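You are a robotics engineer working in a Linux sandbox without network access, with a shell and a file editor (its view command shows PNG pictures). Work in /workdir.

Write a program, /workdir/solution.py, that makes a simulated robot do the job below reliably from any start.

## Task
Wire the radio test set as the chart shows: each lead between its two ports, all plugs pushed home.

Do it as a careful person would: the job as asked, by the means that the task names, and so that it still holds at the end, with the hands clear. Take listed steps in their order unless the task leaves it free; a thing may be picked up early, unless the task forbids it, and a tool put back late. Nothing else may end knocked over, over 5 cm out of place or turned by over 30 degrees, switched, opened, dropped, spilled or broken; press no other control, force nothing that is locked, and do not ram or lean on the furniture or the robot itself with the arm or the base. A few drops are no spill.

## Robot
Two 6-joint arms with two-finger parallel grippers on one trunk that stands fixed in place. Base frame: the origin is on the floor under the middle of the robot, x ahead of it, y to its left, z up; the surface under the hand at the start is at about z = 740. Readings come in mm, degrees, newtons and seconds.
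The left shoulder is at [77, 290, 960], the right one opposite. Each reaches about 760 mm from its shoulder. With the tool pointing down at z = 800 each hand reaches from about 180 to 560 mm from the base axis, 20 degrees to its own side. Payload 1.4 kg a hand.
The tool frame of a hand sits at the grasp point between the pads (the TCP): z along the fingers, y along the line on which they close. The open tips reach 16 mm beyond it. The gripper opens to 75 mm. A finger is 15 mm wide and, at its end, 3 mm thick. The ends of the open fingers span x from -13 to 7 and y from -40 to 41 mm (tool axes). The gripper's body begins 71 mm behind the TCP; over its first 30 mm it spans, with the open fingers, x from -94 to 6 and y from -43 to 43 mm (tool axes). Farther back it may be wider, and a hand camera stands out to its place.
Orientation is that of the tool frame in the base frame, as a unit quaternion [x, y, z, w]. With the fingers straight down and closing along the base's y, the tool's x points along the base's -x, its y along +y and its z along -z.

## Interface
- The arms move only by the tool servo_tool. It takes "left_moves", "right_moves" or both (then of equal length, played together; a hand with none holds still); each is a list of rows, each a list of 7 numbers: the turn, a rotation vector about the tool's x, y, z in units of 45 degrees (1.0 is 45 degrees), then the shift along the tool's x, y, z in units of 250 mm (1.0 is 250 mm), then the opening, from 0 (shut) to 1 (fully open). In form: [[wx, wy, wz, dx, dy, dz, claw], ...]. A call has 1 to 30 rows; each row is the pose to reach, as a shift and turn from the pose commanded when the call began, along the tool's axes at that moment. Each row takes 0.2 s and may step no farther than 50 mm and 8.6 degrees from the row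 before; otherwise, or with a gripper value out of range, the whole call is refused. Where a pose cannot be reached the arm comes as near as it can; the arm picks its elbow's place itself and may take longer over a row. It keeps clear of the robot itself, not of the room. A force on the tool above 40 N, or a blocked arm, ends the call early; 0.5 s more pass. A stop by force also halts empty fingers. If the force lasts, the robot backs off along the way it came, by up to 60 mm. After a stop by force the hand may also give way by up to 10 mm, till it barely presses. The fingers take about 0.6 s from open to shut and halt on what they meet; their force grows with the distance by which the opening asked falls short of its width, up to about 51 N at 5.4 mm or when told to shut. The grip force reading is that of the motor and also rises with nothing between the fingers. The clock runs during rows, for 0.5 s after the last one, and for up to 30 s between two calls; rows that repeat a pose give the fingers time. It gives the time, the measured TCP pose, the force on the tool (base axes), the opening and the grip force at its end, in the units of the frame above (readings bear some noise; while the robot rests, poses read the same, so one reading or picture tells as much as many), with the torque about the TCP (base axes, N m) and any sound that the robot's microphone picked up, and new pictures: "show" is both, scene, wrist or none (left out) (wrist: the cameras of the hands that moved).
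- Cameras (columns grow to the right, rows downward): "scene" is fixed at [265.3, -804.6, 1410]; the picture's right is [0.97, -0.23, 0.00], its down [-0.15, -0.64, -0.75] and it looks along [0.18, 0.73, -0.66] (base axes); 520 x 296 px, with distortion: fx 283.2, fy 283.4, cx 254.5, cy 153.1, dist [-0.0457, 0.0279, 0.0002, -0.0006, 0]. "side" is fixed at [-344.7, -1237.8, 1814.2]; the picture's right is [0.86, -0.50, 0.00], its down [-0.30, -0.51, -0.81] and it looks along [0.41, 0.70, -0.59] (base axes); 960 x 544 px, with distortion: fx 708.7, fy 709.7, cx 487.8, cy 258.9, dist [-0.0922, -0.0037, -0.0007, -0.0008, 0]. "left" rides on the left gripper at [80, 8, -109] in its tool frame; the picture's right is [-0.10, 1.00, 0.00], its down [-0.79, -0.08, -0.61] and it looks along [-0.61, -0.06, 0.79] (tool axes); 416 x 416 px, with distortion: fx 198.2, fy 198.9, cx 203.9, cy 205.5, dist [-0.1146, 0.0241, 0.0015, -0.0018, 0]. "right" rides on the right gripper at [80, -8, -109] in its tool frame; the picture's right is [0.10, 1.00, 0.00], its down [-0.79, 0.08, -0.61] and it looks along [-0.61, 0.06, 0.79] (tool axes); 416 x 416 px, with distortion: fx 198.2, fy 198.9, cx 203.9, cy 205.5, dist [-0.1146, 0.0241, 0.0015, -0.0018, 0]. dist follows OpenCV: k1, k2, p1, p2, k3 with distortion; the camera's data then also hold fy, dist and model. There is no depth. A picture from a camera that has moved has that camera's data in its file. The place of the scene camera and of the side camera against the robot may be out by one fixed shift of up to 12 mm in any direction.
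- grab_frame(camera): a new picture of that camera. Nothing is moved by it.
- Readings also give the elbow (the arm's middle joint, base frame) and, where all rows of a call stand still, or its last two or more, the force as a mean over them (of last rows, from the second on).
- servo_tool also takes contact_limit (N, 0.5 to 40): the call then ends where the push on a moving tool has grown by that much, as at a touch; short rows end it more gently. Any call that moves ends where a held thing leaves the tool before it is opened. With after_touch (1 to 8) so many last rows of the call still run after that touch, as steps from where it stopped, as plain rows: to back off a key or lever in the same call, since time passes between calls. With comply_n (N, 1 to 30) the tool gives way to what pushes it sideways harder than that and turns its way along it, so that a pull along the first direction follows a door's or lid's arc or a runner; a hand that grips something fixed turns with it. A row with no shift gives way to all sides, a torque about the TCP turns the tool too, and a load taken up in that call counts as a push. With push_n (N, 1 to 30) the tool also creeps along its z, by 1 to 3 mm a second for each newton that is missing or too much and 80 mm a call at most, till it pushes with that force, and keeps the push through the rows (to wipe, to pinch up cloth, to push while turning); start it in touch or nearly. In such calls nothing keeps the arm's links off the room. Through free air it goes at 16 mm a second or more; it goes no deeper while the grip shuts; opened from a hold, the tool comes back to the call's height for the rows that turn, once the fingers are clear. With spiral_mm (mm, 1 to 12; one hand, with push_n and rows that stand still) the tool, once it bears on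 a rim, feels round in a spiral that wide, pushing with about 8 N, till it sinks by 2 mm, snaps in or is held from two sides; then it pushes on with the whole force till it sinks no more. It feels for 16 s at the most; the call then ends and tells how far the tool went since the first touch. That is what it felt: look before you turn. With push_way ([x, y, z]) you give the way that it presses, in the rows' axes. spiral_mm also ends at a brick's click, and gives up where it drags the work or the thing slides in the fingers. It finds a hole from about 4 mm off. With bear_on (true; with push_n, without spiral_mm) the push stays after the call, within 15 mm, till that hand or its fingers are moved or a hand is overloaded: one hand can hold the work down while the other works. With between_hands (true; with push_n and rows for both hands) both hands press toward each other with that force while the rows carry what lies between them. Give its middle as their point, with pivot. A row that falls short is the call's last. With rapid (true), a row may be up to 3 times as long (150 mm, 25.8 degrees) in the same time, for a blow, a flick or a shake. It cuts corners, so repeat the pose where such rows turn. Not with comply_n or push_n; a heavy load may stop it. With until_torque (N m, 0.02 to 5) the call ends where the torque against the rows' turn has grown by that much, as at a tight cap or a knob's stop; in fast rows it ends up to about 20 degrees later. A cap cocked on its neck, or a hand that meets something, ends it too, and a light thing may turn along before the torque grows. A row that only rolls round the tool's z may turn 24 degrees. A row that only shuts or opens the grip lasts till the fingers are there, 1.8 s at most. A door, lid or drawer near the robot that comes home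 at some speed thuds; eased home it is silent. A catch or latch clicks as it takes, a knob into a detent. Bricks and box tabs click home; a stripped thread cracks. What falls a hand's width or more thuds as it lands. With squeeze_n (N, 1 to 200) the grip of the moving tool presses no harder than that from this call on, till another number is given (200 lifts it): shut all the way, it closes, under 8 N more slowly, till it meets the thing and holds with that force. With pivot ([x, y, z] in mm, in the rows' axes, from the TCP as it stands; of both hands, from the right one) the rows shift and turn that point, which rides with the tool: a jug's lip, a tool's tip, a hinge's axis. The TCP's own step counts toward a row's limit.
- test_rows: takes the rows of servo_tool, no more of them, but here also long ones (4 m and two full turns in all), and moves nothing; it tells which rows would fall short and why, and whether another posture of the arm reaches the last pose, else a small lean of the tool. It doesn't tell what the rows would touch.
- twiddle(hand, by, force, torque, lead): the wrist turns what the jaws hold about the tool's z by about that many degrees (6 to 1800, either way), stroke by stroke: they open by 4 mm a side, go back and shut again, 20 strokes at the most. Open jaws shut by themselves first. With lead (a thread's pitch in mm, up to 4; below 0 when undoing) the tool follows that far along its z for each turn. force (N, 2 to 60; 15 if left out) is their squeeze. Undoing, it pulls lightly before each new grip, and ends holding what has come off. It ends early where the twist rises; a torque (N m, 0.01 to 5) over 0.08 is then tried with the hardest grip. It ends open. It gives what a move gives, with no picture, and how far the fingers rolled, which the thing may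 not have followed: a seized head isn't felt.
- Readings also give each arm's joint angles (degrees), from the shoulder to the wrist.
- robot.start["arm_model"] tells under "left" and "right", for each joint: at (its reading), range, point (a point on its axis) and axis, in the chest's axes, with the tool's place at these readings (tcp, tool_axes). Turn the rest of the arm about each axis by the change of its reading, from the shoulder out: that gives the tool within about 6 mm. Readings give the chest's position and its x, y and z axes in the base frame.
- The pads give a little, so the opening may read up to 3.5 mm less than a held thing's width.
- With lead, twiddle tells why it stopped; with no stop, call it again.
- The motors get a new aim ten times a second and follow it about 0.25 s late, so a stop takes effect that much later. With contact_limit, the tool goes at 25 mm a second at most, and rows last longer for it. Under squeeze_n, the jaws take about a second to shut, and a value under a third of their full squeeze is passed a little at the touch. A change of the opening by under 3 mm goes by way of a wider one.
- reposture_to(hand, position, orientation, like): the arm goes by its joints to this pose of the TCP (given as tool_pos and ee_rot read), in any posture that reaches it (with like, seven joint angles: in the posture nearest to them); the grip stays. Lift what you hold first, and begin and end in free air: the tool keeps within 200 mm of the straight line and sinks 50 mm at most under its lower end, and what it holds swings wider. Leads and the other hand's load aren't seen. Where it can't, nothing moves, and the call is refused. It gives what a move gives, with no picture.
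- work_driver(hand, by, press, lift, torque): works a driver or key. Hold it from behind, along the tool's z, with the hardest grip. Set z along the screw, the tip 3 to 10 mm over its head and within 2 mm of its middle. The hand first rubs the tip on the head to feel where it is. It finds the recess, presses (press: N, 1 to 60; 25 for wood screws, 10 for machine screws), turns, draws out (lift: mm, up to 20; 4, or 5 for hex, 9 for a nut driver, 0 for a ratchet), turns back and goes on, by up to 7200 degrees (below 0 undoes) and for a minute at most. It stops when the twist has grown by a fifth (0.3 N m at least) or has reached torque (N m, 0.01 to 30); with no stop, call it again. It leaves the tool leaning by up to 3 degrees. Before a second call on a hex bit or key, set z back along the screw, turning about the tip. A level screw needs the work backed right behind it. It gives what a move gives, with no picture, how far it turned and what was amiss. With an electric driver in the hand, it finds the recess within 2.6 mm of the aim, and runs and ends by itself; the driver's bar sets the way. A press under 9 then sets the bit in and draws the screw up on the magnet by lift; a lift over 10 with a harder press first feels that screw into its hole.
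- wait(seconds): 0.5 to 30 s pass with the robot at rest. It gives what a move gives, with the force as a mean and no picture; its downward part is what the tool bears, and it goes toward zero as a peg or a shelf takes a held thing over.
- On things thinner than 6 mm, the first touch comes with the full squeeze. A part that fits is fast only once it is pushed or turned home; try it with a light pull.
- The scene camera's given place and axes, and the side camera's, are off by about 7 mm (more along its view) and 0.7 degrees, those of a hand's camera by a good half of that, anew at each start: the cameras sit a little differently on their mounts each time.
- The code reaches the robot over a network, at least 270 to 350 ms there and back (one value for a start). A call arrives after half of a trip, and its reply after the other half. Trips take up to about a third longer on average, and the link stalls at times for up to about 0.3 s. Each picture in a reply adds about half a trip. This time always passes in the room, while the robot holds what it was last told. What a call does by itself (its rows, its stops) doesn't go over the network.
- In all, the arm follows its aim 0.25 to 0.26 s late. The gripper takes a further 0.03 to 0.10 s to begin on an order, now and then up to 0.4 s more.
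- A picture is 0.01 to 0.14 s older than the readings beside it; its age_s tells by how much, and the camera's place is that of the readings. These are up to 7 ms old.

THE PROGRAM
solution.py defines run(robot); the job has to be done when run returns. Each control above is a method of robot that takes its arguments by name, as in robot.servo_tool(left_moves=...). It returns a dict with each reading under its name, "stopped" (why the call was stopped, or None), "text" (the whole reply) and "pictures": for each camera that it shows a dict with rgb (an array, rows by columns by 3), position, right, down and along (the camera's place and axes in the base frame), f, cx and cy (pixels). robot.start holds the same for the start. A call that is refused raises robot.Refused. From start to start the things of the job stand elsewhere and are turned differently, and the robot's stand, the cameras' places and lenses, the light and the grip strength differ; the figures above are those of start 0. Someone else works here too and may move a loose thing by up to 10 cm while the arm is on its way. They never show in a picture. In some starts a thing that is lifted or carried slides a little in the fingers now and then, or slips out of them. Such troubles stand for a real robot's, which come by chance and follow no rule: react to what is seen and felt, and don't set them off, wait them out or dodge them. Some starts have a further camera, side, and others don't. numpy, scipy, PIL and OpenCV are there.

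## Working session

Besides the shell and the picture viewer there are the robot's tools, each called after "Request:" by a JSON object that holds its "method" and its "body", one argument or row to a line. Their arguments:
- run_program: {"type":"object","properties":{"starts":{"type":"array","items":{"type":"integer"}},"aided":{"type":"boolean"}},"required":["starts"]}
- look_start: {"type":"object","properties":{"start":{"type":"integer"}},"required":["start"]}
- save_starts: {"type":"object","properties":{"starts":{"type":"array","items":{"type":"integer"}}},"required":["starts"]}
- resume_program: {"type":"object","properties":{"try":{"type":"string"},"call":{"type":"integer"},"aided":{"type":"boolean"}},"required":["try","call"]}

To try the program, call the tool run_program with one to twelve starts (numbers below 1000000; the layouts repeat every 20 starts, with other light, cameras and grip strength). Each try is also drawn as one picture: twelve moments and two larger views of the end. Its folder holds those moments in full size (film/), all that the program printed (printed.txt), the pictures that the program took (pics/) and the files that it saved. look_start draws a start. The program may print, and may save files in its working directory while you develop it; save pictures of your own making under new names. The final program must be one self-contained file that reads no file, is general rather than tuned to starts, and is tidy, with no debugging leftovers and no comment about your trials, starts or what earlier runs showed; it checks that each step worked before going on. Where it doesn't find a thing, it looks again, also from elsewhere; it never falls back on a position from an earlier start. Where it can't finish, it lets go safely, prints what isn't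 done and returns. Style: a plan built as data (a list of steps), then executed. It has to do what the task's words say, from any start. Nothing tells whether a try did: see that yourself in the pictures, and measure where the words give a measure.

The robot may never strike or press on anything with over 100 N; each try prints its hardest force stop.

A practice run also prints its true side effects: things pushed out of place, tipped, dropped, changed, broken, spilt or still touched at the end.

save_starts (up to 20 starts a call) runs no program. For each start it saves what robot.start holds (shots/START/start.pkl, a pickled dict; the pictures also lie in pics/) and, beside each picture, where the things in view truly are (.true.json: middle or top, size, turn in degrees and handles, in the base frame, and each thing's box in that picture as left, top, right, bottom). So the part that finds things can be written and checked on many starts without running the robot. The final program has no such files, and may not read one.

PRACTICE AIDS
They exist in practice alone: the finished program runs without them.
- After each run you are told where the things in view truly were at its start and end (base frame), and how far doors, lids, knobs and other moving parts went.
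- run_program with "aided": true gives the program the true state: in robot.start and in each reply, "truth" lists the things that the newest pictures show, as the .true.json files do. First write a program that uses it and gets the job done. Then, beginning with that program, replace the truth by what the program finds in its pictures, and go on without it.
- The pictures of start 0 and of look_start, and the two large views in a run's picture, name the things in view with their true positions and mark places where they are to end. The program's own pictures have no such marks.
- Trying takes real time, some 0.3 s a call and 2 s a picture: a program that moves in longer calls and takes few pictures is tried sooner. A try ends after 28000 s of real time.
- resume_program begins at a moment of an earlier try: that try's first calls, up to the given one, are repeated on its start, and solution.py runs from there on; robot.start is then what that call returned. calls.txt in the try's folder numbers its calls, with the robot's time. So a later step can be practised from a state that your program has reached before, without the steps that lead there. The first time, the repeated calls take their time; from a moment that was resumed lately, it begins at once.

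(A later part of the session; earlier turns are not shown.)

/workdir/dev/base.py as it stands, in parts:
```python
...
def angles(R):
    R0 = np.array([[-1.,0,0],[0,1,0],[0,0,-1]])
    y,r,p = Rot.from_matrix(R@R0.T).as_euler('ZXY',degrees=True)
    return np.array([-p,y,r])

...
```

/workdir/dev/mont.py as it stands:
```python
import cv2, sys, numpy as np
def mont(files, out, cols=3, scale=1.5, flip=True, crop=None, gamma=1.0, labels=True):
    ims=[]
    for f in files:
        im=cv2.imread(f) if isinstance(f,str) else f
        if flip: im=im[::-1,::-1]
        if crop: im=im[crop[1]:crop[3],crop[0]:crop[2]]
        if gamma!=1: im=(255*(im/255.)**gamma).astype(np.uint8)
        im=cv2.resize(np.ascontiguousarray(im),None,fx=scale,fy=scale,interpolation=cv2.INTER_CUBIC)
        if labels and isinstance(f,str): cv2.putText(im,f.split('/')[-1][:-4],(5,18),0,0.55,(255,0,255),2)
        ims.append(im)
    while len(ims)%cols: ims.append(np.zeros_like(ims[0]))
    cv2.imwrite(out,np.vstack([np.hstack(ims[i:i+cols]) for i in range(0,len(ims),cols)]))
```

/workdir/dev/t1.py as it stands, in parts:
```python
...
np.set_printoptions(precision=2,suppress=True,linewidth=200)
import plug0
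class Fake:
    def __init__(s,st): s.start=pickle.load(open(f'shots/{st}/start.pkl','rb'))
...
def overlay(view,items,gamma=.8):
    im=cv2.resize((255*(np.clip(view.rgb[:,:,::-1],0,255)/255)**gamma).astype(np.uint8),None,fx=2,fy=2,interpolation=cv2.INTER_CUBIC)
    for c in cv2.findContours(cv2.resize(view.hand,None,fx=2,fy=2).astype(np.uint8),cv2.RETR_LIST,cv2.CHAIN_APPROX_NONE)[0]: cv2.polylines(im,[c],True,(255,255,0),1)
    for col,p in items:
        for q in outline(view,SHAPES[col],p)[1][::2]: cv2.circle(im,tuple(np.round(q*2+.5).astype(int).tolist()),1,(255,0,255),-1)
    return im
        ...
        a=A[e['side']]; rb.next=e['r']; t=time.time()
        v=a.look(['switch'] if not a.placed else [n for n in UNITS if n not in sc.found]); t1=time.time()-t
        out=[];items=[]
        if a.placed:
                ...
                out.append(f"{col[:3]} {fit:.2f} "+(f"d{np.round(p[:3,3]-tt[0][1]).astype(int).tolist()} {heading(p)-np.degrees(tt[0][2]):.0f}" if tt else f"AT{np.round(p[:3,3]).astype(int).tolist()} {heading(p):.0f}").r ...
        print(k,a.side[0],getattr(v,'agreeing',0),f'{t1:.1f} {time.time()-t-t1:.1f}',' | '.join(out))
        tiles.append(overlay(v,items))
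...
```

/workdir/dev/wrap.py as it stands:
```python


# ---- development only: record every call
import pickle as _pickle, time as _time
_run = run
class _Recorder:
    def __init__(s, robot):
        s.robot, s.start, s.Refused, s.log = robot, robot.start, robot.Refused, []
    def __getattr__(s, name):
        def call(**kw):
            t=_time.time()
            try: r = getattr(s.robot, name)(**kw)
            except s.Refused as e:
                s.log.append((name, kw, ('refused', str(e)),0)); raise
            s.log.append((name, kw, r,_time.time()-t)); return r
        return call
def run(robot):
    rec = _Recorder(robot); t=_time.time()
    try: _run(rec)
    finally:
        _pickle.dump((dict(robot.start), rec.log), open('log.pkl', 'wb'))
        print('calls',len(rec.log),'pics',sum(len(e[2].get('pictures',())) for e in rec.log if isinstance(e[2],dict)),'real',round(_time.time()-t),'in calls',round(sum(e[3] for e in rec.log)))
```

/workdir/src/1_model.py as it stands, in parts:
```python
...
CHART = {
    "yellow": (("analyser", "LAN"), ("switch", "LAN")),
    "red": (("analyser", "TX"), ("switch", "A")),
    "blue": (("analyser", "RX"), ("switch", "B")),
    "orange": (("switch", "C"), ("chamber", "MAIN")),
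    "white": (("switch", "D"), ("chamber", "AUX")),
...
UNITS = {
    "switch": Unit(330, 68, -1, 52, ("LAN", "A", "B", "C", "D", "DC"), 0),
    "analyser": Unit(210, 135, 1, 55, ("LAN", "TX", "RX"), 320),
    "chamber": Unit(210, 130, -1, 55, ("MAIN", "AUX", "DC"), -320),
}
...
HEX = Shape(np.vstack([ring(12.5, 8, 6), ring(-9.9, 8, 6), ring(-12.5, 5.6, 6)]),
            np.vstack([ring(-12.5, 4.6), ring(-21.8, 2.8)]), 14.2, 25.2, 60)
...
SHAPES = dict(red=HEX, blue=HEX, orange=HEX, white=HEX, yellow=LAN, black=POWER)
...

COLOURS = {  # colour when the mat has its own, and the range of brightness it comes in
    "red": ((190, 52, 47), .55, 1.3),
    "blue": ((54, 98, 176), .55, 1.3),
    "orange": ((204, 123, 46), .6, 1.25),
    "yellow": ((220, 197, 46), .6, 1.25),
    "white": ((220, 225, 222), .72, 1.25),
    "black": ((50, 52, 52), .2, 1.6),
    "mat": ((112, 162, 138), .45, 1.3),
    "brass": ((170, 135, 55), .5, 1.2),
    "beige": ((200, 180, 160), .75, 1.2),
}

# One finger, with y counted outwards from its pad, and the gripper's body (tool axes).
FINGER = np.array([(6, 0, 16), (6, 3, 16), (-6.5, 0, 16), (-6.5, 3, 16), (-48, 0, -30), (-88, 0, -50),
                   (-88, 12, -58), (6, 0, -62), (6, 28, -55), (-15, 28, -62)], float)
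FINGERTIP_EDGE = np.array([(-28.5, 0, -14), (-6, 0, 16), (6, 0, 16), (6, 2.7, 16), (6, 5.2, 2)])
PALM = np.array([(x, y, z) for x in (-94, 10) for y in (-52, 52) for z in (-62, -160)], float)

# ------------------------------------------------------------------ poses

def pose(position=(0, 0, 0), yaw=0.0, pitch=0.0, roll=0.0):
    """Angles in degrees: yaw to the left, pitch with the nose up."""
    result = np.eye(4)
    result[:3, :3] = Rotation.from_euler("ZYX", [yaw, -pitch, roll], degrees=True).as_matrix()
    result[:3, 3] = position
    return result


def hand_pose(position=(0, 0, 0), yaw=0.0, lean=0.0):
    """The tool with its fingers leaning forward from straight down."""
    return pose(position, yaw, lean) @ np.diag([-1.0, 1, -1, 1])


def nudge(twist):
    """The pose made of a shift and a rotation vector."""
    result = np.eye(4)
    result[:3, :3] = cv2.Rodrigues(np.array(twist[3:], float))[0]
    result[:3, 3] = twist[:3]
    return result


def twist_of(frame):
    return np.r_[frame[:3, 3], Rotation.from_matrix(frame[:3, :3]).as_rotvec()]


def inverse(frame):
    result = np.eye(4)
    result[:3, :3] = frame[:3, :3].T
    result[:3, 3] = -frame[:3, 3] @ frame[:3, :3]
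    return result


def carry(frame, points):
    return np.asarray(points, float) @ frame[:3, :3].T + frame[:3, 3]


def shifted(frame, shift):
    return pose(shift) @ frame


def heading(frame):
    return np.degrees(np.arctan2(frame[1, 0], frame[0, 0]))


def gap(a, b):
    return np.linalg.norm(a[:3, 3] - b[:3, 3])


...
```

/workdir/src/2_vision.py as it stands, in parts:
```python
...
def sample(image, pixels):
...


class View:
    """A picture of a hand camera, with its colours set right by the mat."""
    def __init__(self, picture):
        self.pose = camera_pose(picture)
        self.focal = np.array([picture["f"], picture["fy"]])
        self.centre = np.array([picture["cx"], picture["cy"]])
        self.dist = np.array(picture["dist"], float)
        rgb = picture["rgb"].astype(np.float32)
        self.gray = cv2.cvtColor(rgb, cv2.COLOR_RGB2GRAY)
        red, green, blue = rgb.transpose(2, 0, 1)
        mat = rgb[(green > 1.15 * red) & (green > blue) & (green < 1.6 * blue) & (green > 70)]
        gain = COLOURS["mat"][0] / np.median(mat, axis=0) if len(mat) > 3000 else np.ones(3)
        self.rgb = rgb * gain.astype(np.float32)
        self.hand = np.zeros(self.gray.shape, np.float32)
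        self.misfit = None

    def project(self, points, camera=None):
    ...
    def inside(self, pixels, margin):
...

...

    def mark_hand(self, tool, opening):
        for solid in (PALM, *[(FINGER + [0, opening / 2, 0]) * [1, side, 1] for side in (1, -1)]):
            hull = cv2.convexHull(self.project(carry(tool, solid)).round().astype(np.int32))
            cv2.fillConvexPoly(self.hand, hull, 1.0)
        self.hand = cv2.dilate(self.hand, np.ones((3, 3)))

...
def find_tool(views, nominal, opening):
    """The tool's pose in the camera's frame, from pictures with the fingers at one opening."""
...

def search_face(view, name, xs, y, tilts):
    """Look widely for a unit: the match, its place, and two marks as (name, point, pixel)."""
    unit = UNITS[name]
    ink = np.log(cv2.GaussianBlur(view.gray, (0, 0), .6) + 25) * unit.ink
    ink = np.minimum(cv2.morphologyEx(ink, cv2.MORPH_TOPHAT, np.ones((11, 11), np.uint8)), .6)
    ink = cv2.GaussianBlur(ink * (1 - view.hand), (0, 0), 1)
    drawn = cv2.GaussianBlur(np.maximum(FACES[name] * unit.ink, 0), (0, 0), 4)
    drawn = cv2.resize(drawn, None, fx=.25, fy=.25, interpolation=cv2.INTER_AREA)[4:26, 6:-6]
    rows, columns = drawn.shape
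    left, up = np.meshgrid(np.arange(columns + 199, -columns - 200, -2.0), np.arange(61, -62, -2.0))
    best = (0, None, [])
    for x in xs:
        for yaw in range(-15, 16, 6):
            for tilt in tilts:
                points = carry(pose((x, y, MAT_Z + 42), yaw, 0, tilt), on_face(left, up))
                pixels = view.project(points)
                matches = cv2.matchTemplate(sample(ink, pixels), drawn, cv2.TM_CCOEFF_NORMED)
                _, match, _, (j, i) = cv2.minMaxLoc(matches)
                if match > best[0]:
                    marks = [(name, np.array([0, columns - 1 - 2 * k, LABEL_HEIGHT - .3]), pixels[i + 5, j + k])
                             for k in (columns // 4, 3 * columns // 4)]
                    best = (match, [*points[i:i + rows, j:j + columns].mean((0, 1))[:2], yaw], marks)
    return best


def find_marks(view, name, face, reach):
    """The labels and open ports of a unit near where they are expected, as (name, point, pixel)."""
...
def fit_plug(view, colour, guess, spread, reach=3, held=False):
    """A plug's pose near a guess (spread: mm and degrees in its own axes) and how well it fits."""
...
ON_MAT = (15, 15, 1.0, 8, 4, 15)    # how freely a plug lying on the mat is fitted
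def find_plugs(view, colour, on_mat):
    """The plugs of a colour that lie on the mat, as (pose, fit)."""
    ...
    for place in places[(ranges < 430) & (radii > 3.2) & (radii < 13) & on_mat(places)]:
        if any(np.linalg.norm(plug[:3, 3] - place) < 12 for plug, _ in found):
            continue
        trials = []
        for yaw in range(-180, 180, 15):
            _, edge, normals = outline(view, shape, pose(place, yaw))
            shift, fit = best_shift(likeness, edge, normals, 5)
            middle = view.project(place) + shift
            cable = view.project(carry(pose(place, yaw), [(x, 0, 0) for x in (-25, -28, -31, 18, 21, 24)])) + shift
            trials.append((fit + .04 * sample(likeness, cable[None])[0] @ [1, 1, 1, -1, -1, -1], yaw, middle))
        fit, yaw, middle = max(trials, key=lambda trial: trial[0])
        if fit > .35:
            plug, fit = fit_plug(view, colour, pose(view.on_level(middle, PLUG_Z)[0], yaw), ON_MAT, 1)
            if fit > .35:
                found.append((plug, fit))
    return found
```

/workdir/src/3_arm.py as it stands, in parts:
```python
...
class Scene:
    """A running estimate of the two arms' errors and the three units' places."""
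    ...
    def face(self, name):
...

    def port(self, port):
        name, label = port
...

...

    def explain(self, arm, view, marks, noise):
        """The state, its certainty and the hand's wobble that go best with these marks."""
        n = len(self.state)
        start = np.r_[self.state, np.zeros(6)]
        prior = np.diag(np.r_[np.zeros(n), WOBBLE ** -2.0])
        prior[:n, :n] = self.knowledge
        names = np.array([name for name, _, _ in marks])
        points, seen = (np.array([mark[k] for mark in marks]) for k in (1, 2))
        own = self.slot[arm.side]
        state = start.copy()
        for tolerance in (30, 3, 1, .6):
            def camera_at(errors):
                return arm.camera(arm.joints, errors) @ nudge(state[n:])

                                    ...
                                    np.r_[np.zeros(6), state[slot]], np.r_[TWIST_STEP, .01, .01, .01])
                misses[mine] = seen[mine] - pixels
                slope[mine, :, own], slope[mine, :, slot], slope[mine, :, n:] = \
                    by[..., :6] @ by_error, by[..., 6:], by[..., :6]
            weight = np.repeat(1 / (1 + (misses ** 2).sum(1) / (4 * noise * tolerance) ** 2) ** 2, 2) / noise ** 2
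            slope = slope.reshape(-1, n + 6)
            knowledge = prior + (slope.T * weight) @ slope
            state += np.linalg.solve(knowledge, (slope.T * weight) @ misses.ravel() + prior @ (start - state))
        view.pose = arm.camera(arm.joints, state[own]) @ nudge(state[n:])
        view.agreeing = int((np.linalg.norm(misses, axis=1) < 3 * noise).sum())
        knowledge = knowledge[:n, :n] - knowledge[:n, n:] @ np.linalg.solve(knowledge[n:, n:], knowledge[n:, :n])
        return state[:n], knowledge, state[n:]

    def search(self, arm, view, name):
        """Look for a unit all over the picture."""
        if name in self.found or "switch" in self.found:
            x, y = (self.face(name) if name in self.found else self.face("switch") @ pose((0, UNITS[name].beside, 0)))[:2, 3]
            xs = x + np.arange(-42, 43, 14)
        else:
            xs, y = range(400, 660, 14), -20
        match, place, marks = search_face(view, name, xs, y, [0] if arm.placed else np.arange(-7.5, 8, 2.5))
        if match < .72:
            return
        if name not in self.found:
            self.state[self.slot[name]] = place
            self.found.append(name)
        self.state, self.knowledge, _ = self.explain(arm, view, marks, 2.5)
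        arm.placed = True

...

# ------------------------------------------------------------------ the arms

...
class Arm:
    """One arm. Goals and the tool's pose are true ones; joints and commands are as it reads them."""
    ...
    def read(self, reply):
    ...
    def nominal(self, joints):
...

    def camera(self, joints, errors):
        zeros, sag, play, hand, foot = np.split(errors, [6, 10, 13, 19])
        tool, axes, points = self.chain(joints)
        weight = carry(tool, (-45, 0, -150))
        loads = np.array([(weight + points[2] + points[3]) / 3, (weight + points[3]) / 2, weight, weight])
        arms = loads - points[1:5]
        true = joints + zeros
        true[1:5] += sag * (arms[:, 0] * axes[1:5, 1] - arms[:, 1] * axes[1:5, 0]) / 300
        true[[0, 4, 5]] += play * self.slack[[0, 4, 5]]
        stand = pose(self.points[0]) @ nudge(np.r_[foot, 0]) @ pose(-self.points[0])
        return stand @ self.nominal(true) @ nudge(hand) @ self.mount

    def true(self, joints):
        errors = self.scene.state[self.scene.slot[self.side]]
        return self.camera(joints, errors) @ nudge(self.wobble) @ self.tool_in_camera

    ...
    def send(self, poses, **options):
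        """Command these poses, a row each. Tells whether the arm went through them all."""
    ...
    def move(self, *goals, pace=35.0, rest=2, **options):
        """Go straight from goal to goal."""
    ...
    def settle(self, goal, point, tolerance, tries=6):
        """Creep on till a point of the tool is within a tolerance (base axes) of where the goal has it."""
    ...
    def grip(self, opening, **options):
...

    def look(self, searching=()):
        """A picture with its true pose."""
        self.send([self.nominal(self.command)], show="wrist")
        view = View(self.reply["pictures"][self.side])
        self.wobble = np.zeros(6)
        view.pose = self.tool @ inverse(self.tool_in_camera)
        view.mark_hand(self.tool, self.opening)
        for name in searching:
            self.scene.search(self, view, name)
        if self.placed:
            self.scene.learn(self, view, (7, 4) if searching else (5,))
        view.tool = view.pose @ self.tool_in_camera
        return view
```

View /workdir/v/a2.png

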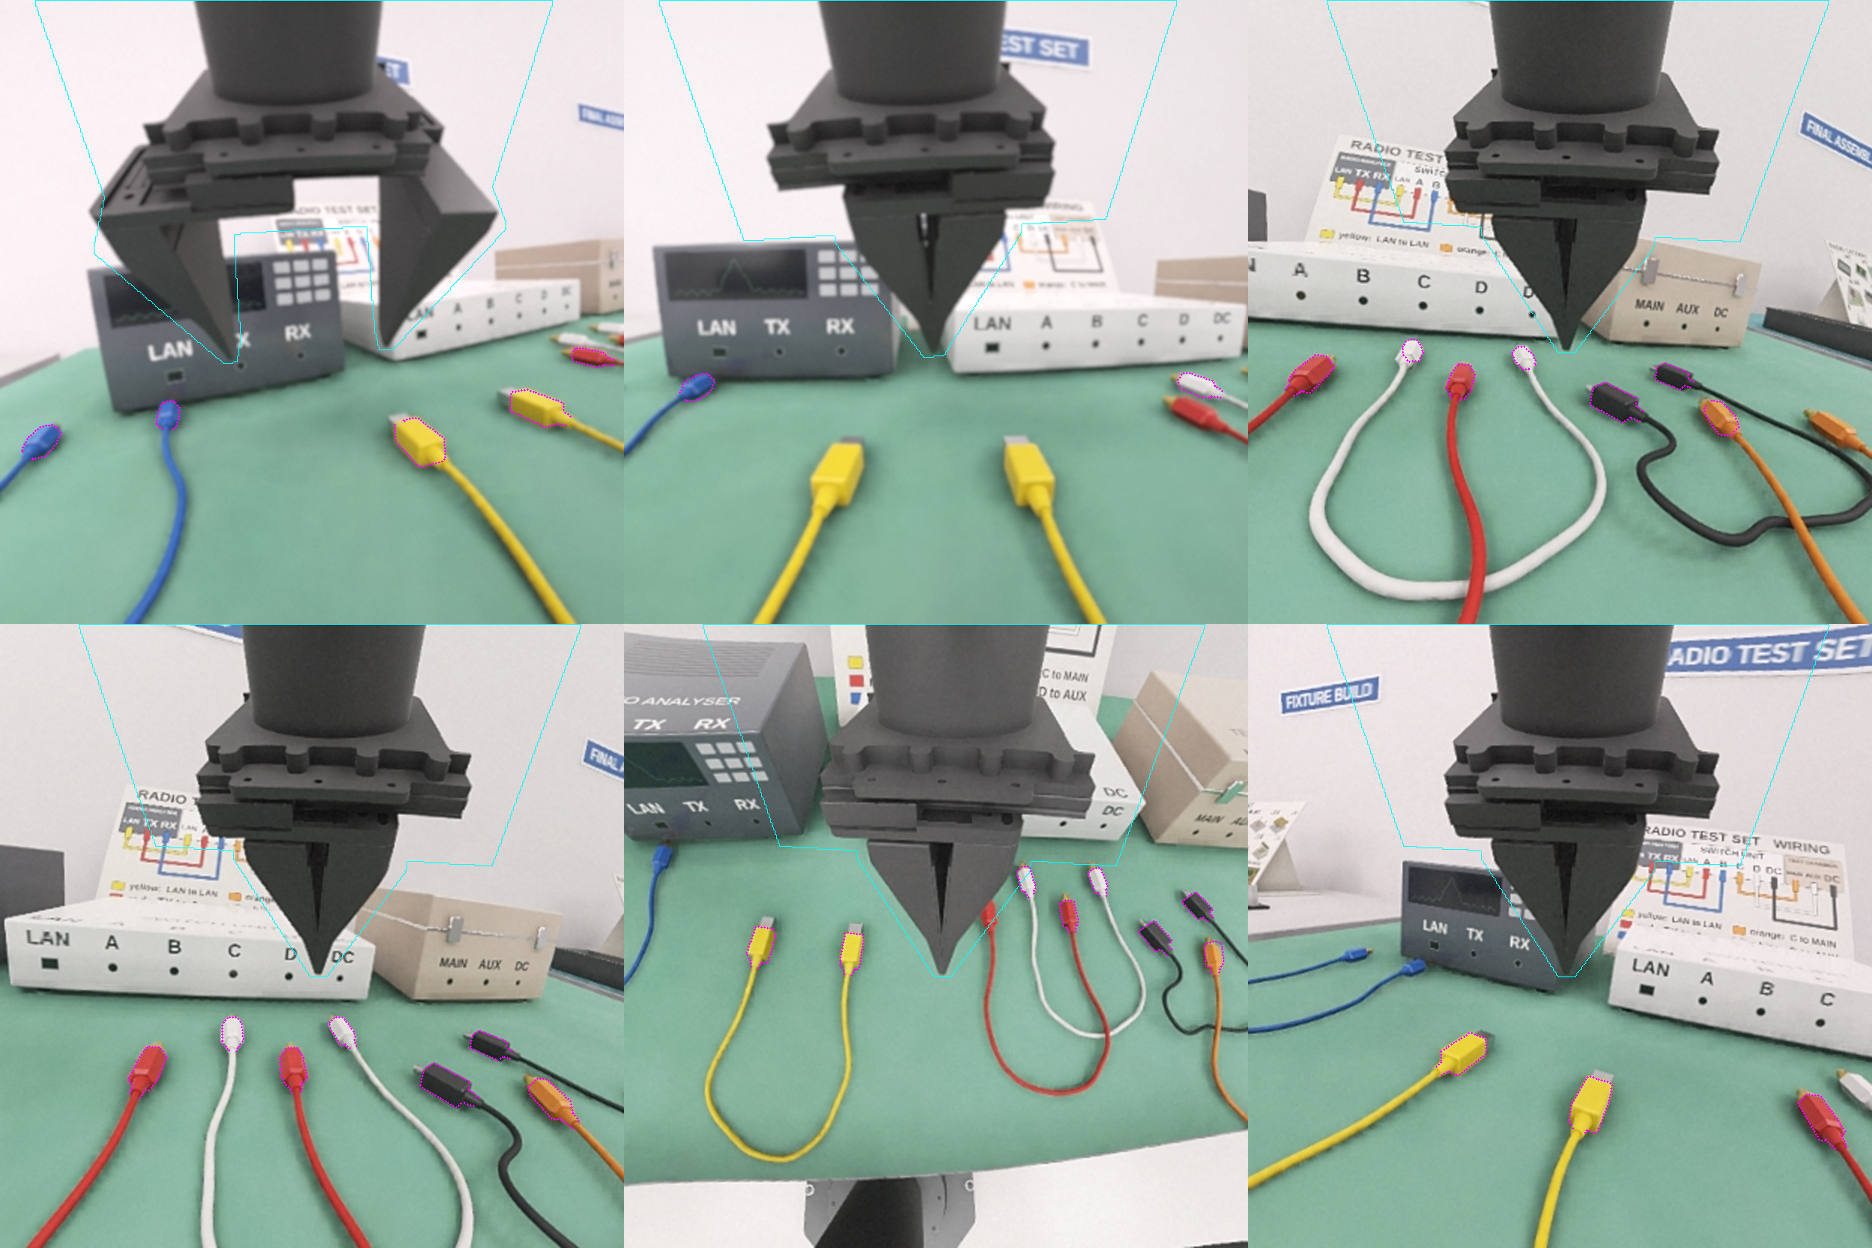

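```bash
cd /workdir; python - <<'E'
import re
def sub(f,a,b):
    s=open(f).read(); assert s.count(a)==1,(f,a,s.count(a)); open(f,'w').write(s.replace(a,b))
f='src/1_model.py'
s=open(f).read(); i=s.index('COLOURS = {'); j=s.index('# ------------------------------------------------------------------ poses')
s=s[:i]+'''COLOURS = {  # colour when the mat has its own, and the range of brightness it comes in
    "red": ((186, 52, 48), .55, 1.3),
    "blue": ((50, 94, 172), .55, 1.3),
    "orange": ((206, 128, 44), .6, 1.25),
    "yellow": ((216, 194, 43), .5, 1.25),
    "white": ((212, 213, 211), .7, 1.3),
    "black": ((50, 52, 52), .2, 1.6),
    "mat": ((109, 163, 139), .45, 1.3),
    "beige": ((196, 181, 161), .75, 1.2),
}

# One finger, with y counted outwards from its pad, and the gripper's body (tool axes).
FINGER = np.array([(6, 0, 16), (6, 3, 16), (-6, 0, 16), (-6, 2, 16), (-48, 0, -30), (-88, 0, -50),
                   (-88, 8, -58), (6, 0, -62), (6, 24, -58), (-15, 24, -62)], float)
FINGERTIP_EDGE = np.array([(-28.5, 0, -14), (-6, 0, 16), (6, 0, 16), (6, 2.7, 16), (6, 5.2, 2)])
PALM = np.array([(x, y, z) for x in (-50, 8) for y in (-46, 46) for z in (-64, -160)], float)

'''+s[j:]; open(f,'w').write(s)
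f='src/2_vision.py'
sub(f,'''        self.hand = np.zeros(self.gray.shape, np.float32)
        self.misfit = None''','''        self.hand = self.misfit = None''')
sub(f,'''    def mark_hand(self, tool, opening):
''','''    def mark_hand(self, tool, opening):
        self.hand = np.zeros(self.gray.shape, np.float32)
''')
sub(f,'''cv2.convexHull(self.project(carry(tool, solid)).round()''','''cv2.convexHull(self.project(carry(tool, solid), np.eye(4)).round()''')
sub(f,'''            cable = view.project(carry(pose(place, yaw), [(x, 0, 0) for x in (-25, -28, -31, 18, 21, 24)])) + shift
            trials.append((fit + .04 * sample(likeness, cable[None])[0] @ [1, 1, 1, -1, -1, -1], yaw, middle))
''','''            ends = [[(x, y, -1) for y in (-3, 0, 3)] for x in (-27, -31, -35, 29, 33, 37)]
            cable = sample(likeness, view.project(carry(pose(place, yaw), ends)) + shift).max(1)
            trials.append((fit + .05 * (cable[:3].sum() - cable[3:].sum()), yaw, middle))
''')
sub(f,'def search_face(view, name, xs, y, tilts):','def search_face(view, name, xs, y, span, tilts):')
sub(f,'np.arange(columns + 199, -columns - 200, -2.0)','np.arange(columns + span - 1, -columns - span, -2.0)')
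f='src/3_arm.py'
s=open(f).read(); i=s.index('    def search(self'); j=s.index('# ------------------------------------------------------------------ the arms')
s=s[:i]+'''    def expected(self, name):
        """Where a unit's face should be, going by what has been found."""
        known = name if name in self.found else self.found[0]
        return self.face(known) @ pose((0, UNITS[name].beside - UNITS[known].beside, 0))

    def search(self, view, name, widely):
        """Look for a unit all over the picture or about its place in the row."""
        arm = view.arm
        if widely:
            xs, y, span = range(400, 660, 14), UNITS[name].beside - 20, 220
        else:
            x, y, _ = self.expected(name)[:3, 3]
            xs, span = x + np.arange(-42, 43, 14), 46
            if not view.inside(view.project(carry(self.expected(name), [(0, -70, 42), (0, 70, 42)])), 5).all():
                return
        match, place, marks = search_face(view, name, xs, y, span, [0] if arm.placed else np.arange(-7.5, 8, 2.5))
        if match < (.82 if widely else .72):
            return
        if name not in self.found:
            self.state[self.slot[name]] = place
            self.found.append(name)
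        self.state, self.knowledge, _ = self.explain(view, marks, 2.5)
        arm.placed = True

    def learn(self, view, reaches):
        """Set the view's pose right by the lettering in it, and keep what that teaches."""
        learnt = None
        for reach in reaches:
            marks = [mark for name in self.found for mark in find_marks(view, name, self.face(name), reach)]
            if len(marks) >= 2:
                learnt = self.explain(view, marks, .25)
        if view.agreeing >= 2:
            self.state, self.knowledge, view.arm.wobble = learnt
        else:
            view.arm.predict(view)


'''+s[j:]
i=s.index('    def look(self')
s=s[:i]+'''    def picture(self):
        self.send([self.nominal(self.command)], show="wrist")
        view = View(self.reply["pictures"][self.side])
        view.arm, view.joints, view.slack, view.opening = self, self.joints, self.slack, self.opening
        return view

    def predict(self, view):
        """Give a view the pose that the readings lead one to expect."""
        self.wobble = np.zeros(6)
        view.pose = self.camera(view.joints, view.slack, self.scene.state[self.scene.slot[self.side]])
        view.mark_hand(self.tool_in_camera, view.opening)
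        view.agreeing = 0

    def look(self):
        """A picture with its true pose."""
        view = self.picture()
        self.predict(view)
        self.scene.learn(view, (5,))
        return view


'''
open(f,'w').write(s)
sub(f,'def explain(self, arm, view, marks, noise):','def explain(self, view, marks, noise):')
sub(f,'''        n = len(self.state)
''','''        arm, n = view.arm, len(self.state)
''')
sub(f,'return arm.camera(arm.joints, errors) @','return arm.camera(view.joints, view.slack, errors) @')
sub(f,'view.pose = arm.camera(arm.joints, state[own]) @ nudge(state[n:])','view.pose = camera_at(state[own])')
sub(f,'def camera(self, joints, errors):','def camera(self, joints, slack, errors):')
sub(f,'play * self.slack[[0, 4, 5]]','play * slack[[0, 4, 5]]')
sub(f,'return self.camera(joints, errors) @','return self.camera(joints, self.slack, errors) @')
f='dev/t1.py'
sub(f,'''        v=a.look(['switch'] if not a.placed else [n for n in UNITS if n not in sc.found]); t1=time.time()-t
''','''        v=a.picture(); a.predict(v)
        if not a.placed and angles(e['cR'])[0]<30: tiles.append(overlay(v,[])); continue
        for n in UNITS:
            if not a.placed or n not in sc.found: sc.search(v,n,not sc.found)
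        if a.placed: sc.learn(v,(7,4))
        t1=time.time()-t
''')
sub(f,'import plug0','import plug0\nfrom base import angles')
sub(f,"print(k,a.side[0],","if k%3==0: print(k,a.side[0],")
E
python dev/t1.py 2>&1 | cut -c1-330
```

```text
left 6 [ -1.75  -0.63 -12.24   0.01  -0.02  -0.48]
right 6 [  1.6    3.76 -12.82  -0.02  -0.     0.08]
3 l 0 0.1 0.2 yel 0.70 d[8,-2,0] -1 | red 0.86 d[3,-8,0] 2 | red 0.78 d[2,-14,0] 1 | blu 0.84 d[6,5,0] -3 | blu 0.89 d[4,1,0] -2
6 l 11 0.2 0.5 yel 0.67 d[5,-5,0] 3 | red 0.79 d[1,-5,-1] -1 | red 0.85 d[1,-5,0] 1 | bla 0.38 AT[489,-274,747] -89 | bla 0.56 AT[571,134,747] 30
9 l 0 0.0 0.5 red 0.77 d[-17,10,-1] 1 | red 0.75 d[-21,12,0] -1 | whi 0.87 AT[383,-145,747] 4 | whi 0.78 AT[386,-221,747] 2 | whi 0.51 AT[452,-161,747] -93 | bla 0.42 AT[453,-197,747] 128 | bla 0.69 AT[418,-265,747] -26
12 l 14 0.2 0.2 yel 0.69 d[3,-6,0] 3 | yel 0.76 d[4,-5,0] 3 | red 0.82 d[-2,-5,0] -1 | red 0.86 d[0,-6,0] -0
15 l 11 0.2 0.2 yel 0.58 d[6,-13,-2] -1
18 l 10 0.2 0.2 yel 0.69 d[4,-9,0] -5 | yel 0.64 d[3,-9,0] -5 | red 0.53 d[0,-6,0] -6 | blu 0.88 d[3,-6,0] -2 | blu 0.76 d[2,-6,-1] -10
21 l 11 0.2 0.2 yel 0.43 d[7,-9,0] 177 | yel 0.68 d[4,-8,1] 2
24 r 0 0.3 0.0 
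30 r 15 0.7 0.3 yel 0.71 d[1,-5,0] 3 | yel 0.77 d[3,-4,0] 4 | red 0.75 d[-4,-5,0] -0 | red 0.81 d[-2,-6,0] 3 | bla 0.47 AT[554,141,747] -150
33 r 10 0.1 0.3 yel 0.75 d[4,-5,0] 3 | red 0.75 d[-2,-5,0] -0 | red 0.81 d[1,-5,-1] 3 | whi 0.61 d[-4,-6,0] -2 | whi 0.36 AT[587,167,747] -120 | bla 0.42 AT[529,129,747] -144
36 r 9 0.2 0.3 yel 0.72 d[3,-5,0] 1 | red 0.78 d[1,-5,0] 1 | red 0.76 d[-1,-5,0] -1 | ora 0.58 d[-7,-6,0] -3 | ora 0.53 d[-8,-7,0] -4 | whi 0.90 d[-4,-6,0] -1 | whi 0.88 d[-6,-5,0] -1 | bla 0.63 AT[447,-305,747] -28
39 r 8 0.2 0.2 red 0.56 d[-2,-5,0] 6 | ora 0.70 d[-7,-5,0] -0 | ora 0.71 d[-7,-5,0] -3 | whi 0.86 d[-5,-5,0] -1 | whi 0.84 d[-2,-4,0] 1
42 r 8 0.1 0.3 red 0.71 d[-1,-6,0] 1 | ora 0.66 d[-6,-5,0] -0 | ora 0.64 d[-7,-5,0] 0 | whi 0.86 d[-3,-6,0] -1 | whi 0.89 d[-5,-6,0] -1 | bla 0.75 AT[448,-305,747] -29
['analyser', 'switch', 'chamber'] [ 473.58  -36.78   -0.97  478.9   283.33   -0.92  516.42 -467.05   13.18]
left 6 [ 4.1   0.16  2.8  -0.01  0.01  0.12]
right 6 [-0.66 -0.62  7.44  0.01 -0.   -0.11]
3 l 0 0.1 0.2 yel 0.60 d[8,10,0] -2 | yel 0.52 d[8,14,0] 1 | blu 0.84 d[8,9,0] 1 | blu 0.84 d[8,9,0] 1
6 l 14 0.2 0.2 yel 0.66 d[7,1,-2] -4 | yel 0.66 d[7,2,-2] 2 | red 0.54 d[5,2,-1] -10 | blu 0.70 d[6,2,0] 2 | whi 0.54 d[15,-10,0] -13
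9 l 0 0.0 0.3 yel 0.67 d[-7,16,0] -1 | yel 0.63 d[-8,16,0] 1 | red 0.64 d[-13,19,0] 1 | red 0.54 d[-15,25,0] 0 | ora 0.51 AT[350,-368,747] -18 | whi 0.82 d[-15,22,0] 0 | whi 0.81 AT[444,-267,747] -0 | whi 0.46 AT[519,-143,747] -78 | bla 0.50 AT[376,-310,747] 26 | bla 0.39 AT[409,-379,747] -127
12 l 10 0.1 0.3 yel 0.64 d[3,2,-1] -4 | yel 0.64 d[4,2,-1] 1 | blu 0.77 d[4,1,0] 5 | blu 0.81 d[4,2,0] 3
15 l 10 0.2 0.2 blu 0.58 d[9,1,0] -178 | blu 0.75 d[5,0,0] 1
18 l 4 0.1 0.4 yel 0.58 d[4,5,0] -11 | blu 0.64 d[3,1,0] -2 | blu 0.83 d[4,0,0] -5
21 l 14 0.2 0.2 blu 0.60 d[10,3,0] -183 | blu 0.68 d[13,6,-1] -1
24 r 9 0.1 0.3 red 0.61 d[-5,-1,-1] -1 | red 0.65 d[-3,0,0] 2 | ora 0.50 d[-5,0,0] -5 | whi 0.79 d[-4,-1,0] -0 | whi 0.80 d[-4,-1,0] -0 | bla 0.84 AT[382,-340,747] 27 | bla 0.86 AT[421,-417,747] 26
27 r 14 0.2 0.3 yel 0.74 d[-3,-1,0] 2 | yel 0.75 d[-2,0,0] 3 | red 0.82 d[-6,0,0] -0 | red 0.84 d[-6,-1,0] -1 | ora 0.66 d[-7,0,0] -2 | whi 0.88 d[-6,-1,0] 1 | whi 0.89 d[-5,-1,0] -0 | bla 0.86 AT[381,-339,747] 25 | bla 0.87 AT[420,-417,747] 24
30 r 9 0.1 0.3 yel 0.68 d[-3,-1,-1] 1 | yel 0.78 d[-3,0,-1] 3 | red 0.60 d[-6,-1,0] -3 | blu 0.73 d[-2,1,0] 4 | blu 0.71 d[-2,-1,0] 3
33 r 16 0.2 0.3 yel 0.69 d[-3,0,-1] 1 | yel 0.79 d[-2,0,-1] 4 | red 0.67 d[-6,-1,-1] -5 | red 0.53 d[-7,1,0] -6 | blu 0.72 d[-2,0,0] 4 | whi 0.41 d[-7,-2,0] 157 | whi 0.54 d[-5,-2,0] -4 | whi 0.61 d[-6,-1,0] -2
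36 r 6 0.1 0.4 yel 0.70 d[-4,0,0] -0 | yel 0.73 d[-3,0,0] -1 | red 0.78 d[-7,0,0] -0 | red 0.79 d[-6,-1,0] -0 | ora 0.53 d[-7,0,0] -2 | ora 0.62 d[-6,0,0] 1 | whi 0.38 AT[192,-411,747] -74 | whi 0.89 d[-6,-1,0] -0 | bla 0.85 AT[382,-340,747] 24 | bla 0.85 AT[421,-417,747] 24
39 r 4 0.1 0.4 yel 0.69 d[-5,-2,0] -1 | red 0.81 d[-7,-1,0] 2 | red 0.79 d[-7,-3,0] 2 | ora 0.67 d[-8,0,0] -1 | ora 0.78 d[-8,-1,0] -0 | whi 0.87 d[-6,-1,0] 0 | bla 0.86 AT[381,-342,747] 26 | bla 0.90 AT[420,-418,747] 27 | bla 0.49 AT[588,-355,747] 179
42 r 8 0.1 0.3 red 0.81 d[-6,-2,0] 0 | red 0.80 d[-7,-1,0] -1 | ora 0.63 d[-8,0,0] -1 | ora 0.76 d[-8,0,0] -0 | whi 0.87 d[-6,-1,0] -1 | whi 0.90 d[-7,-2,0] -1 | bla 0.84 AT[382,-341,747] 27 | bla 0.89 AT[420,-418,747] 27
['analyser', 'switch', 'chamber'] [ 518.93 -182.66   -0.53  521.98  137.39   -0.54  551.37 -493.56    1.99]
```

```bash
cd /workdir; python - <<'E'
def sub(f,a,b):
    s=open(f).read(); assert s.count(a)==1,(f,a,s.count(a)); open(f,'w').write(s.replace(a,b))
f='src/3_arm.py'
s=open(f).read(); i=s.index('    def search(self'); j=s.index('    def learn(self')
s=s[:i]+'''    def search(self, view, name, widely):
        """Look for a unit all over the picture or about its place in the row."""
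        if widely:
            xs, y, span = range(400, 660, 14), UNITS[name].beside - 20, 220
        else:
            x, y, _ = self.expected(name)[:3, 3]
            xs, span = x + np.arange(-42, 43, 14), 46
            ends = view.project(carry(self.expected(name), [(0, -70, 42), (0, 70, 42)]))
            if not view.inside(ends, 5).all() or np.linalg.norm(ends[0] - ends[1]) < 75:
                return
        tilts = [0] if view.arm.placed else np.arange(-7.5, 8, 2.5)
        match, place, marks = search_face(view, name, xs, y, span, tilts)
        if match < (.8 if widely else .65):
            return
        before = self.state.copy(), self.knowledge, list(self.found)
        if name not in self.found:
            self.state[self.slot[name]] = place
            self.found.append(name)
        self.state, self.knowledge, _ = self.explain(view, marks, 2.5)
        if len(find_marks(view, name, self.face(name), 7)) >= len(UNITS[name].ports) + 1:
            view.arm.placed = True
        else:
            self.state, self.knowledge, self.found = before
            view.arm.predict(view)

'''+s[j:]; open(f,'w').write(s)
E
python dev/t1.py 2>&1 | cut -c1-200 | grep -E "^\[|^(12|27|36)"
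cat > dev/x1.py <<'E'
np.set_printoptions(precision=1,suppress=True,linewidth=200)
def rel(a,b):
    t=twist_of(inverse(a)@b); return np.r_[t[:3],np.degrees(t[3:])]
def grasp(lean=46,back=11): return hand_pose((-back,0,10.2),0,lean)
def say(tag,arm):
    r=arm.reply; t=[l for l in r['text'].split('\n') if l.split(':')[0].split(' ')[0] not in ('clock','chest') and not l.startswith(('left_','right_'))]
    print(f"  {tag} t={r['clock']:.0f} f={arm.force} w={arm.opening} {r['stopped']} {t}")
def survey(scene,arms):
    plugs={c:[] for c in CHART}
    for side,sg in (('left',1),('right',-1)):
        arm=arms[side]; other=arms['right' if sg>0 else 'left']
        other.move(hand_pose((300,-sg*420,980)))
        views=[]
        for y,yaw in ((170,0),(350,-15),(10,10)):
            arm.move(hand_pose((375,sg*y-20,850),sg*yaw,40),rest=4); views.append(arm.picture())
        arm.tool_in_camera=find_tool(views,arm.tool_in_camera,arm.opening)
        for v in views:
            arm.predict(v)
            for n in UNITS:
                if not arm.placed or n not in scene.found: scene.search(v,n,not scene.found)
            if arm.placed: scene.learn(v,(7,4))
            print(side,v.agreeing,scene.found,scene.state[-9:])
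        x,y,_=scene.face('switch')[:3,3]
        for d in (80,330):
            arm.move(hand_pose((x-130,y+sg*d,890),0,12),rest=3); v=arm.look(); print(v.agreeing)
            for c in CHART:
                for p,fit in find_plugs(v,c,scene.on_mat):
                    if fit>.5 and all(gap(p,q)>20 for q in plugs[c]): plugs[c].append(p); print(c,round(fit,2),p[:3,3],round(heading(p)))
    return plugs
def pick(arm,c,plug):
    arm.claw=32/75
    arm.move(shifted(plug@grasp(),(-15,0,80)),shifted(plug@grasp(),(-10,0,40)),rest=4)
    for up in (22,0):
        v=arm.look(); p,fit=fit_plug(v,c,plug,ON_MAT,14); print('  look',v.agreeing,round(fit,2),rel(plug,p),p[:3,3]); plug=pose(p[:3,3],heading(p))
        goal=shifted(plug@grasp(),(0,0,up)); arm.move(goal,pace=12); print('  moved',rel(plug,pose(arm.tool[:3,3]-goal[:3,3]+plug[:3,3]))[:3]); say('mv',arm)
        ok=arm.settle(goal,(0,0,10),(1.5,1.5,1)); print('  settled',ok,arm.tool[:3,3]-goal[:3,3]); say('st',arm)
    v=arm.look(); p,fit=fit_plug(v,c,plug,ON_MAT,4,held=True); print('  at grasp',v.agreeing,round(fit,2),rel(plug,p))
    held=inverse(arm.tool)@p
    arm.grip(0); say('shut',arm)
    arm.move(shifted(goal,(-10,0,30)),pace=15); say('lift',arm)
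    return in_hand(arm,arm.look(),c,inverse(grasp()))
def in_hand(arm,v,c,held):
    tool=v.pose@arm.tool_in_camera
    best=max((fit_plug(v,c,tool@held@pose(roll=r),(4,1,3,8,5,1.5),5,True) for r in ((0,30) if SHAPES[c] is HEX else (0,))),key=lambda x:x[1])
    new=inverse(tool)@best[0]; print('  in hand',v.agreeing,round(best[1],2),rel(inverse(grasp()),new))
    return new
def insert(arm,c,held,port,mode,off):
    sh=SHAPES[c]; scene=arm.scene
    def goal(d,o=(0,0)):
        h=held@pose(roll=-np.degrees(twist_of(grasp()@held)[3])) if sh is HEX else held
        return scene.port(port)@pose((d-sh.tip,*o))@inverse(h)
    def tip(): return rel(scene.port(port),arm.tool@held@pose((sh.tip,0,0)))
    arm.move(shifted(arm.tool,(0,0,20)),shifted(goal(-50),(0,0,20)),goal(-22),pace=25,rest=4); say('carry',arm); print('  tip',tip())
    held=in_hand(arm,arm.look(),c,held); print('  tip',tip())
    arm.move(goal(-5,off),pace=8); print('  tip',tip())
    for i in range(2):
        t=arm.reply['clock']; ok=arm.settle(goal(-4,off),carry(held,(sh.tip,0,0)),(1.5,.5,.5)); print('  settled',ok,round(arm.reply['clock']-t),tip())
        held=in_hand(arm,arm.look(),c,held); print('  tip',tip())
    way=[float(x) for x in scene.port(port)[:3,0]@arm.tool[:3,:3]]
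    if mode=='plain':
        for d in (0,3,6,9,12,15,18):
            arm.move(goal(d,off),pace=2); say(f'push{d}',arm); print('  tip',tip())
            if arm.force[0]<-18: break
    elif mode=='push':
        arm.send([arm.nominal(arm.command)]*10,push_n=10,push_way=way); say('push',arm); print('  tip',tip())
        arm.send([arm.nominal(arm.command)]*10,push_n=20,push_way=way); say('push',arm); print('  tip',tip())
    else:
        arm.send([arm.nominal(arm.command)]*10,push_n=20,push_way=way,spiral_mm=4); say('spiral',arm); print('  tip',tip())
    held=in_hand(arm,arm.look(),c,held); print('  tip',tip())
    arm.grip(30); say('open',arm); print('  tip',tip())
    arm.move(shifted(arm.tool,(-25,0,35)),pace=15); v=arm.look()
    p,fit=fit_plug(v,c,scene.port(port)@pose((-sh.shoulder,0,0)),(4,1,1,30,3,3),6); print('  seated',v.agreeing,round(fit,2),rel(scene.port(port),p))
def run(robot):
    scene=Scene(); arms={s:Arm(robot,s,scene) for s in ('left','right')}
    plugs=survey(scene,arms)
    arms['right'].move(hand_pose((300,-420,980)))
    arm=arms['left']
    for c,k,mode,off in (('yellow',0,'plain',(0,0)),('red',0,'plain',(0,0)),('blue',0,'spiral',(2,1.5))):
        print(c,k,mode)
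        p=sorted(plugs[c],key=lambda p:-p[1,3])[k]
        held=pick(arm,c,p)
        insert(arm,c,held,CHART[c][k],mode,off)
        arm.move(shifted(arm.tool,(-20,0,40)))
E
cat > build.sh <<'E'
#!/bin/bash
# build.sh [job file] : development build with the recorder
cd /workdir; cat src/1_model.py src/2_vision.py src/3_arm.py ${1:-src/4_job.py} > main.py; cat main.py dev/wrap.py > solution.py; python -c "import solution"
E
chmod +x build.sh; ./build.sh dev/x1.py
```

```text
12 l 14 0.1 0.2 yel 0.69 d[9,-8,0] 2 | yel 0.76 d[10,-7,0] 3 | red 0.81 d[3,-7,0] -1 | red 0.86 d[5,-8,0] -0
27 r 6 0.2 0.3 yel 0.76 d[-2,2,0] 3 | red 0.79 d[-6,1,0] 1 | red 0.81 d[-4,1,0] 4 | ora 0.58 d[-6,-1,0] -5 | ora 0.47 d[-9,1,0] 4 | whi 0.87 d[-7,0,0] 1 | whi 0.91 d[-7,0,0] 0 | bla 0.49 AT[442,-295,7
36 r 15 0.2 0.3 yel 0.73 d[5,-5,0] 2 | red 0.77 d[3,-5,0] 1 | red 0.75 d[1,-6,0] -1 | ora 0.57 d[-3,-5,0] -3 | ora 0.52 d[-4,-7,0] -4 | whi 0.90 d[-1,-6,0] -0 | whi 0.88 d[-2,-6,0] -1 | bla 0.63 AT[45
['analyser', 'switch', 'chamber'] [ 476.27  -35.82   -0.76  480.48  284.3    -0.72  472.13 -355.73   -0.69]
12 l 10 0.1 0.3 yel 0.64 d[2,0,-1] -4 | yel 0.64 d[3,0,-1] 1 | blu 0.77 d[4,-1,0] 5 | blu 0.81 d[4,0,0] 2
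27 r 20 0.2 0.3 yel 0.74 d[-3,-1,0] 2 | yel 0.74 d[-2,-1,0] 3 | red 0.82 d[-6,0,0] -0 | red 0.83 d[-6,-1,0] -1 | ora 0.66 d[-6,0,0] -2 | whi 0.88 d[-5,-1,0] 0 | whi 0.89 d[-5,-1,0] -0 | bla 0.86 AT[38
36 r 12 0.2 0.4 yel 0.70 d[-4,-2,0] -0 | yel 0.71 d[-3,-1,0] -1 | red 0.78 d[-6,-1,0] -0 | red 0.79 d[-6,-2,0] -0 | ora 0.51 d[-7,0,0] -2 | ora 0.62 d[-6,0,0] 1 | whi 0.39 AT[193,-412,747] -73 | whi 0
['analyser', 'switch', 'chamber'] [ 518.94 -183.98   -0.62  522.5   136.08   -0.62  515.57 -503.84   -0.56]
```

Request:
{"method": "run_program", "body": {
  "starts": [0],
  "aided": true
}}

```text
start 0: the program ran to its end; ended at 272 s after 134 calls; force stops 1, the hardest at 41 N; side effects: none; picture: runs/005_start0/film.png
truly, at the start (base frame, mm): yellow lead middle [325.0, 143.0, 743.0]; yellow plug middle [438.0, 184.0, 747.0], turned -91.0 degrees; yellow plug middle [436.0, 98.0, 747.0], turned -91.0 degrees; red lead middle [289.0, 27.0, 743.0]; red plug middle [402.0, 60.0, 747.0], turned -96.0 degrees; red plug middle [394.0, -26.0, 747.0], turned -96.0 degrees; blue lead middle [265.0, 261.0, 743.0]; blue plug middle [381.0, 282.0, 747.0], turned -101.0 degrees; blue plug middle [364.0, 197.0, 747.0], turned -101.0 degrees; orange lead middle [299.0, -471.0, 743.0]; orange plug middle [369.0, -376.0, 747.0], turned -58.0 degrees; orange plug middle [415.0, -450.0, 747.0], turned -58.0 degrees; white lead middle [312.0, -217.0, 743.0]; white plug middle [417.0, -164.0, 747.0], turned -85.0 degrees; white plug middle [425.0, -250.0, 747.0], turned -85.0 degrees; black lead middle [374.0, -224.0, 744.0]
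truly, at the end (base frame, mm): yellow lead middle [341.0, 233.0, 746.0]; yellow plug middle [449.0, 333.0, 747.0], turned -68.0 degrees; yellow plug middle [432.0, 107.0, 747.0], turned -132.0 degrees; red lead middle [347.0, 199.0, 753.0]; red plug middle [447.0, 293.0, 747.0], turned -103.0 degrees; red plug middle [384.0, 38.0, 747.0], turned -159.0 degrees; blue lead middle [313.0, 244.0, 749.0]; blue plug middle [459.0, 236.0, 771.0], turned -93.0 degrees; blue plug middle [365.0, 198.0, 747.0], turned -92.0 degrees; orange lead middle [299.0, -471.0, 743.0]; orange plug middle [369.0, -376.0, 747.0], turned -58.0 degrees; orange plug middle [415.0, -450.0, 747.0], turned -58.0 degrees; white lead middle [312.0, -217.0, 743.0]; white plug middle [417.0, -164.0, 747.0], turned -85.0 degrees; white plug middle [425.0, -250.0, 747.0], turned -85.0 degrees; black lead middle [374.0, -224.0, 744.0]
4]
  st t=199 f=[-0.4  0.2 -2. ] w=32.5 None ["left joints allow a turn about the tool's z of: [110.0, -130.0]"]
  look 11 0.46 [ 0.5  0.1 -0.4  0.1  0.5 -1. ] [379.5 279.  746.5]
  moved [-5.1 -1.2 -0.8]
  mv t=203 f=[-3.  -0.5  6.7] w=32.5 None ["left joints allow a turn about the tool's z of: [110.0, -130.0]"]
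  settled False [-5.2 -0.5 -0.7]
  st t=212 f=[-24.2   0.8  30.8] w=32.5 stopped in row 3 (left hand): the force on the tool passed its limit at 41 N (the readings are from after the stop); the commanded pose is now the measured one ["left joints allow a turn about the tool's z of: [110.0, -130.0]", 'stops so far: 1, the hardest at 41 N', 'stopped in row 3 (left hand): the force on the tool passed its limit at 41 N (the readings are from after the stop); the commanded pose is now the measured one']
  at grasp 12 0.08 [-0.9  0.2 -0.1 -0.1  0.1 -1. ]
  shut t=215 f=[-1.2  0.   1.4] w=14.4 None ["left joints allow a turn about the tool's z of: [110.0, -130.0]", 'stops so far: 1, the hardest at 41 N']
  lift t=216 f=[ 2.  -0.6 -1.8] w=14.4 None ["left joints allow a turn about the tool's z of: [110.0, -140.0]", 'stops so far: 1, the hardest at 41 N']
  in hand 12 0.13 [ 0.2  2.6 -3.6 32.9 -2.2 -0.8]
  carry t=221 f=[-2.6  0.1  1.1] w=14.4 None ["left joints allow a turn about the tool's z of: [130.0, -110.0]", 'stops so far: 1, the hardest at 41 N']
  tip [-25.5   1.7  -4.2  33.4   0.9  -0.8]
  in hand 7 0.23 [-3.3  3.2 -5.5 31.8 -9.  -3.2]
  tip [-29.4  -1.5  -3.5  32.4  -6.1  -3.6]
  tip [-9.8 -0.7 -1.7 32.2  0.9 -1. ]
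  settled False 9 [-7.6  1.1 -0.4 32.1  0.7 -0.3]
  in hand 5 0.26 [-6.9  4.1 -8.  40.7 -9.8 -2.5]
  tip [-12.3   0.6  -3.1  41.    0.2  -0.5]
  settled False 10 [-10.9   0.7  -3.   40.6   1.4  -0.9]
  in hand 5 0.27 [ -7.8   4.3  -8.3  43.7 -11.2  -2.7]
  tip [-11.8   0.3  -2.8  43.6   0.1  -1.4]
  spiral t=263 f=[-11.6  -1.7   4.1] w=14.4 None ["left joints allow a turn about the tool's z of: [130.0, -100.0]", 'the left tool went since the first touch: [0.3, 0.6, -0.2]', 'stops so far: 1, the hardest at 41 N']
  tip [-12.    0.8  -2.8  42.6   0.2  -1.5]
  in hand 5 0.29 [ -5.8   3.2  -6.3  38.9 -15.5  -4.8]
  tip [-9.4 -1.7  0.1 37.7 -4.3 -3.1]
  open t=266 f=[-16.5   1.7   4.7] w=30.0 None ["left joints allow a turn about the tool's z of: [130.0, -100.0]", 'stops so far: 1, the hardest at 41 N']
  tip [-11.5   7.3   1.4  39.1  -3.6  -2.2]
  seated 5 0.85 [-21.8   1.    0.2   2.3   1.1  -3. ]
calls 134 pics 37 real 416 in calls 399
```

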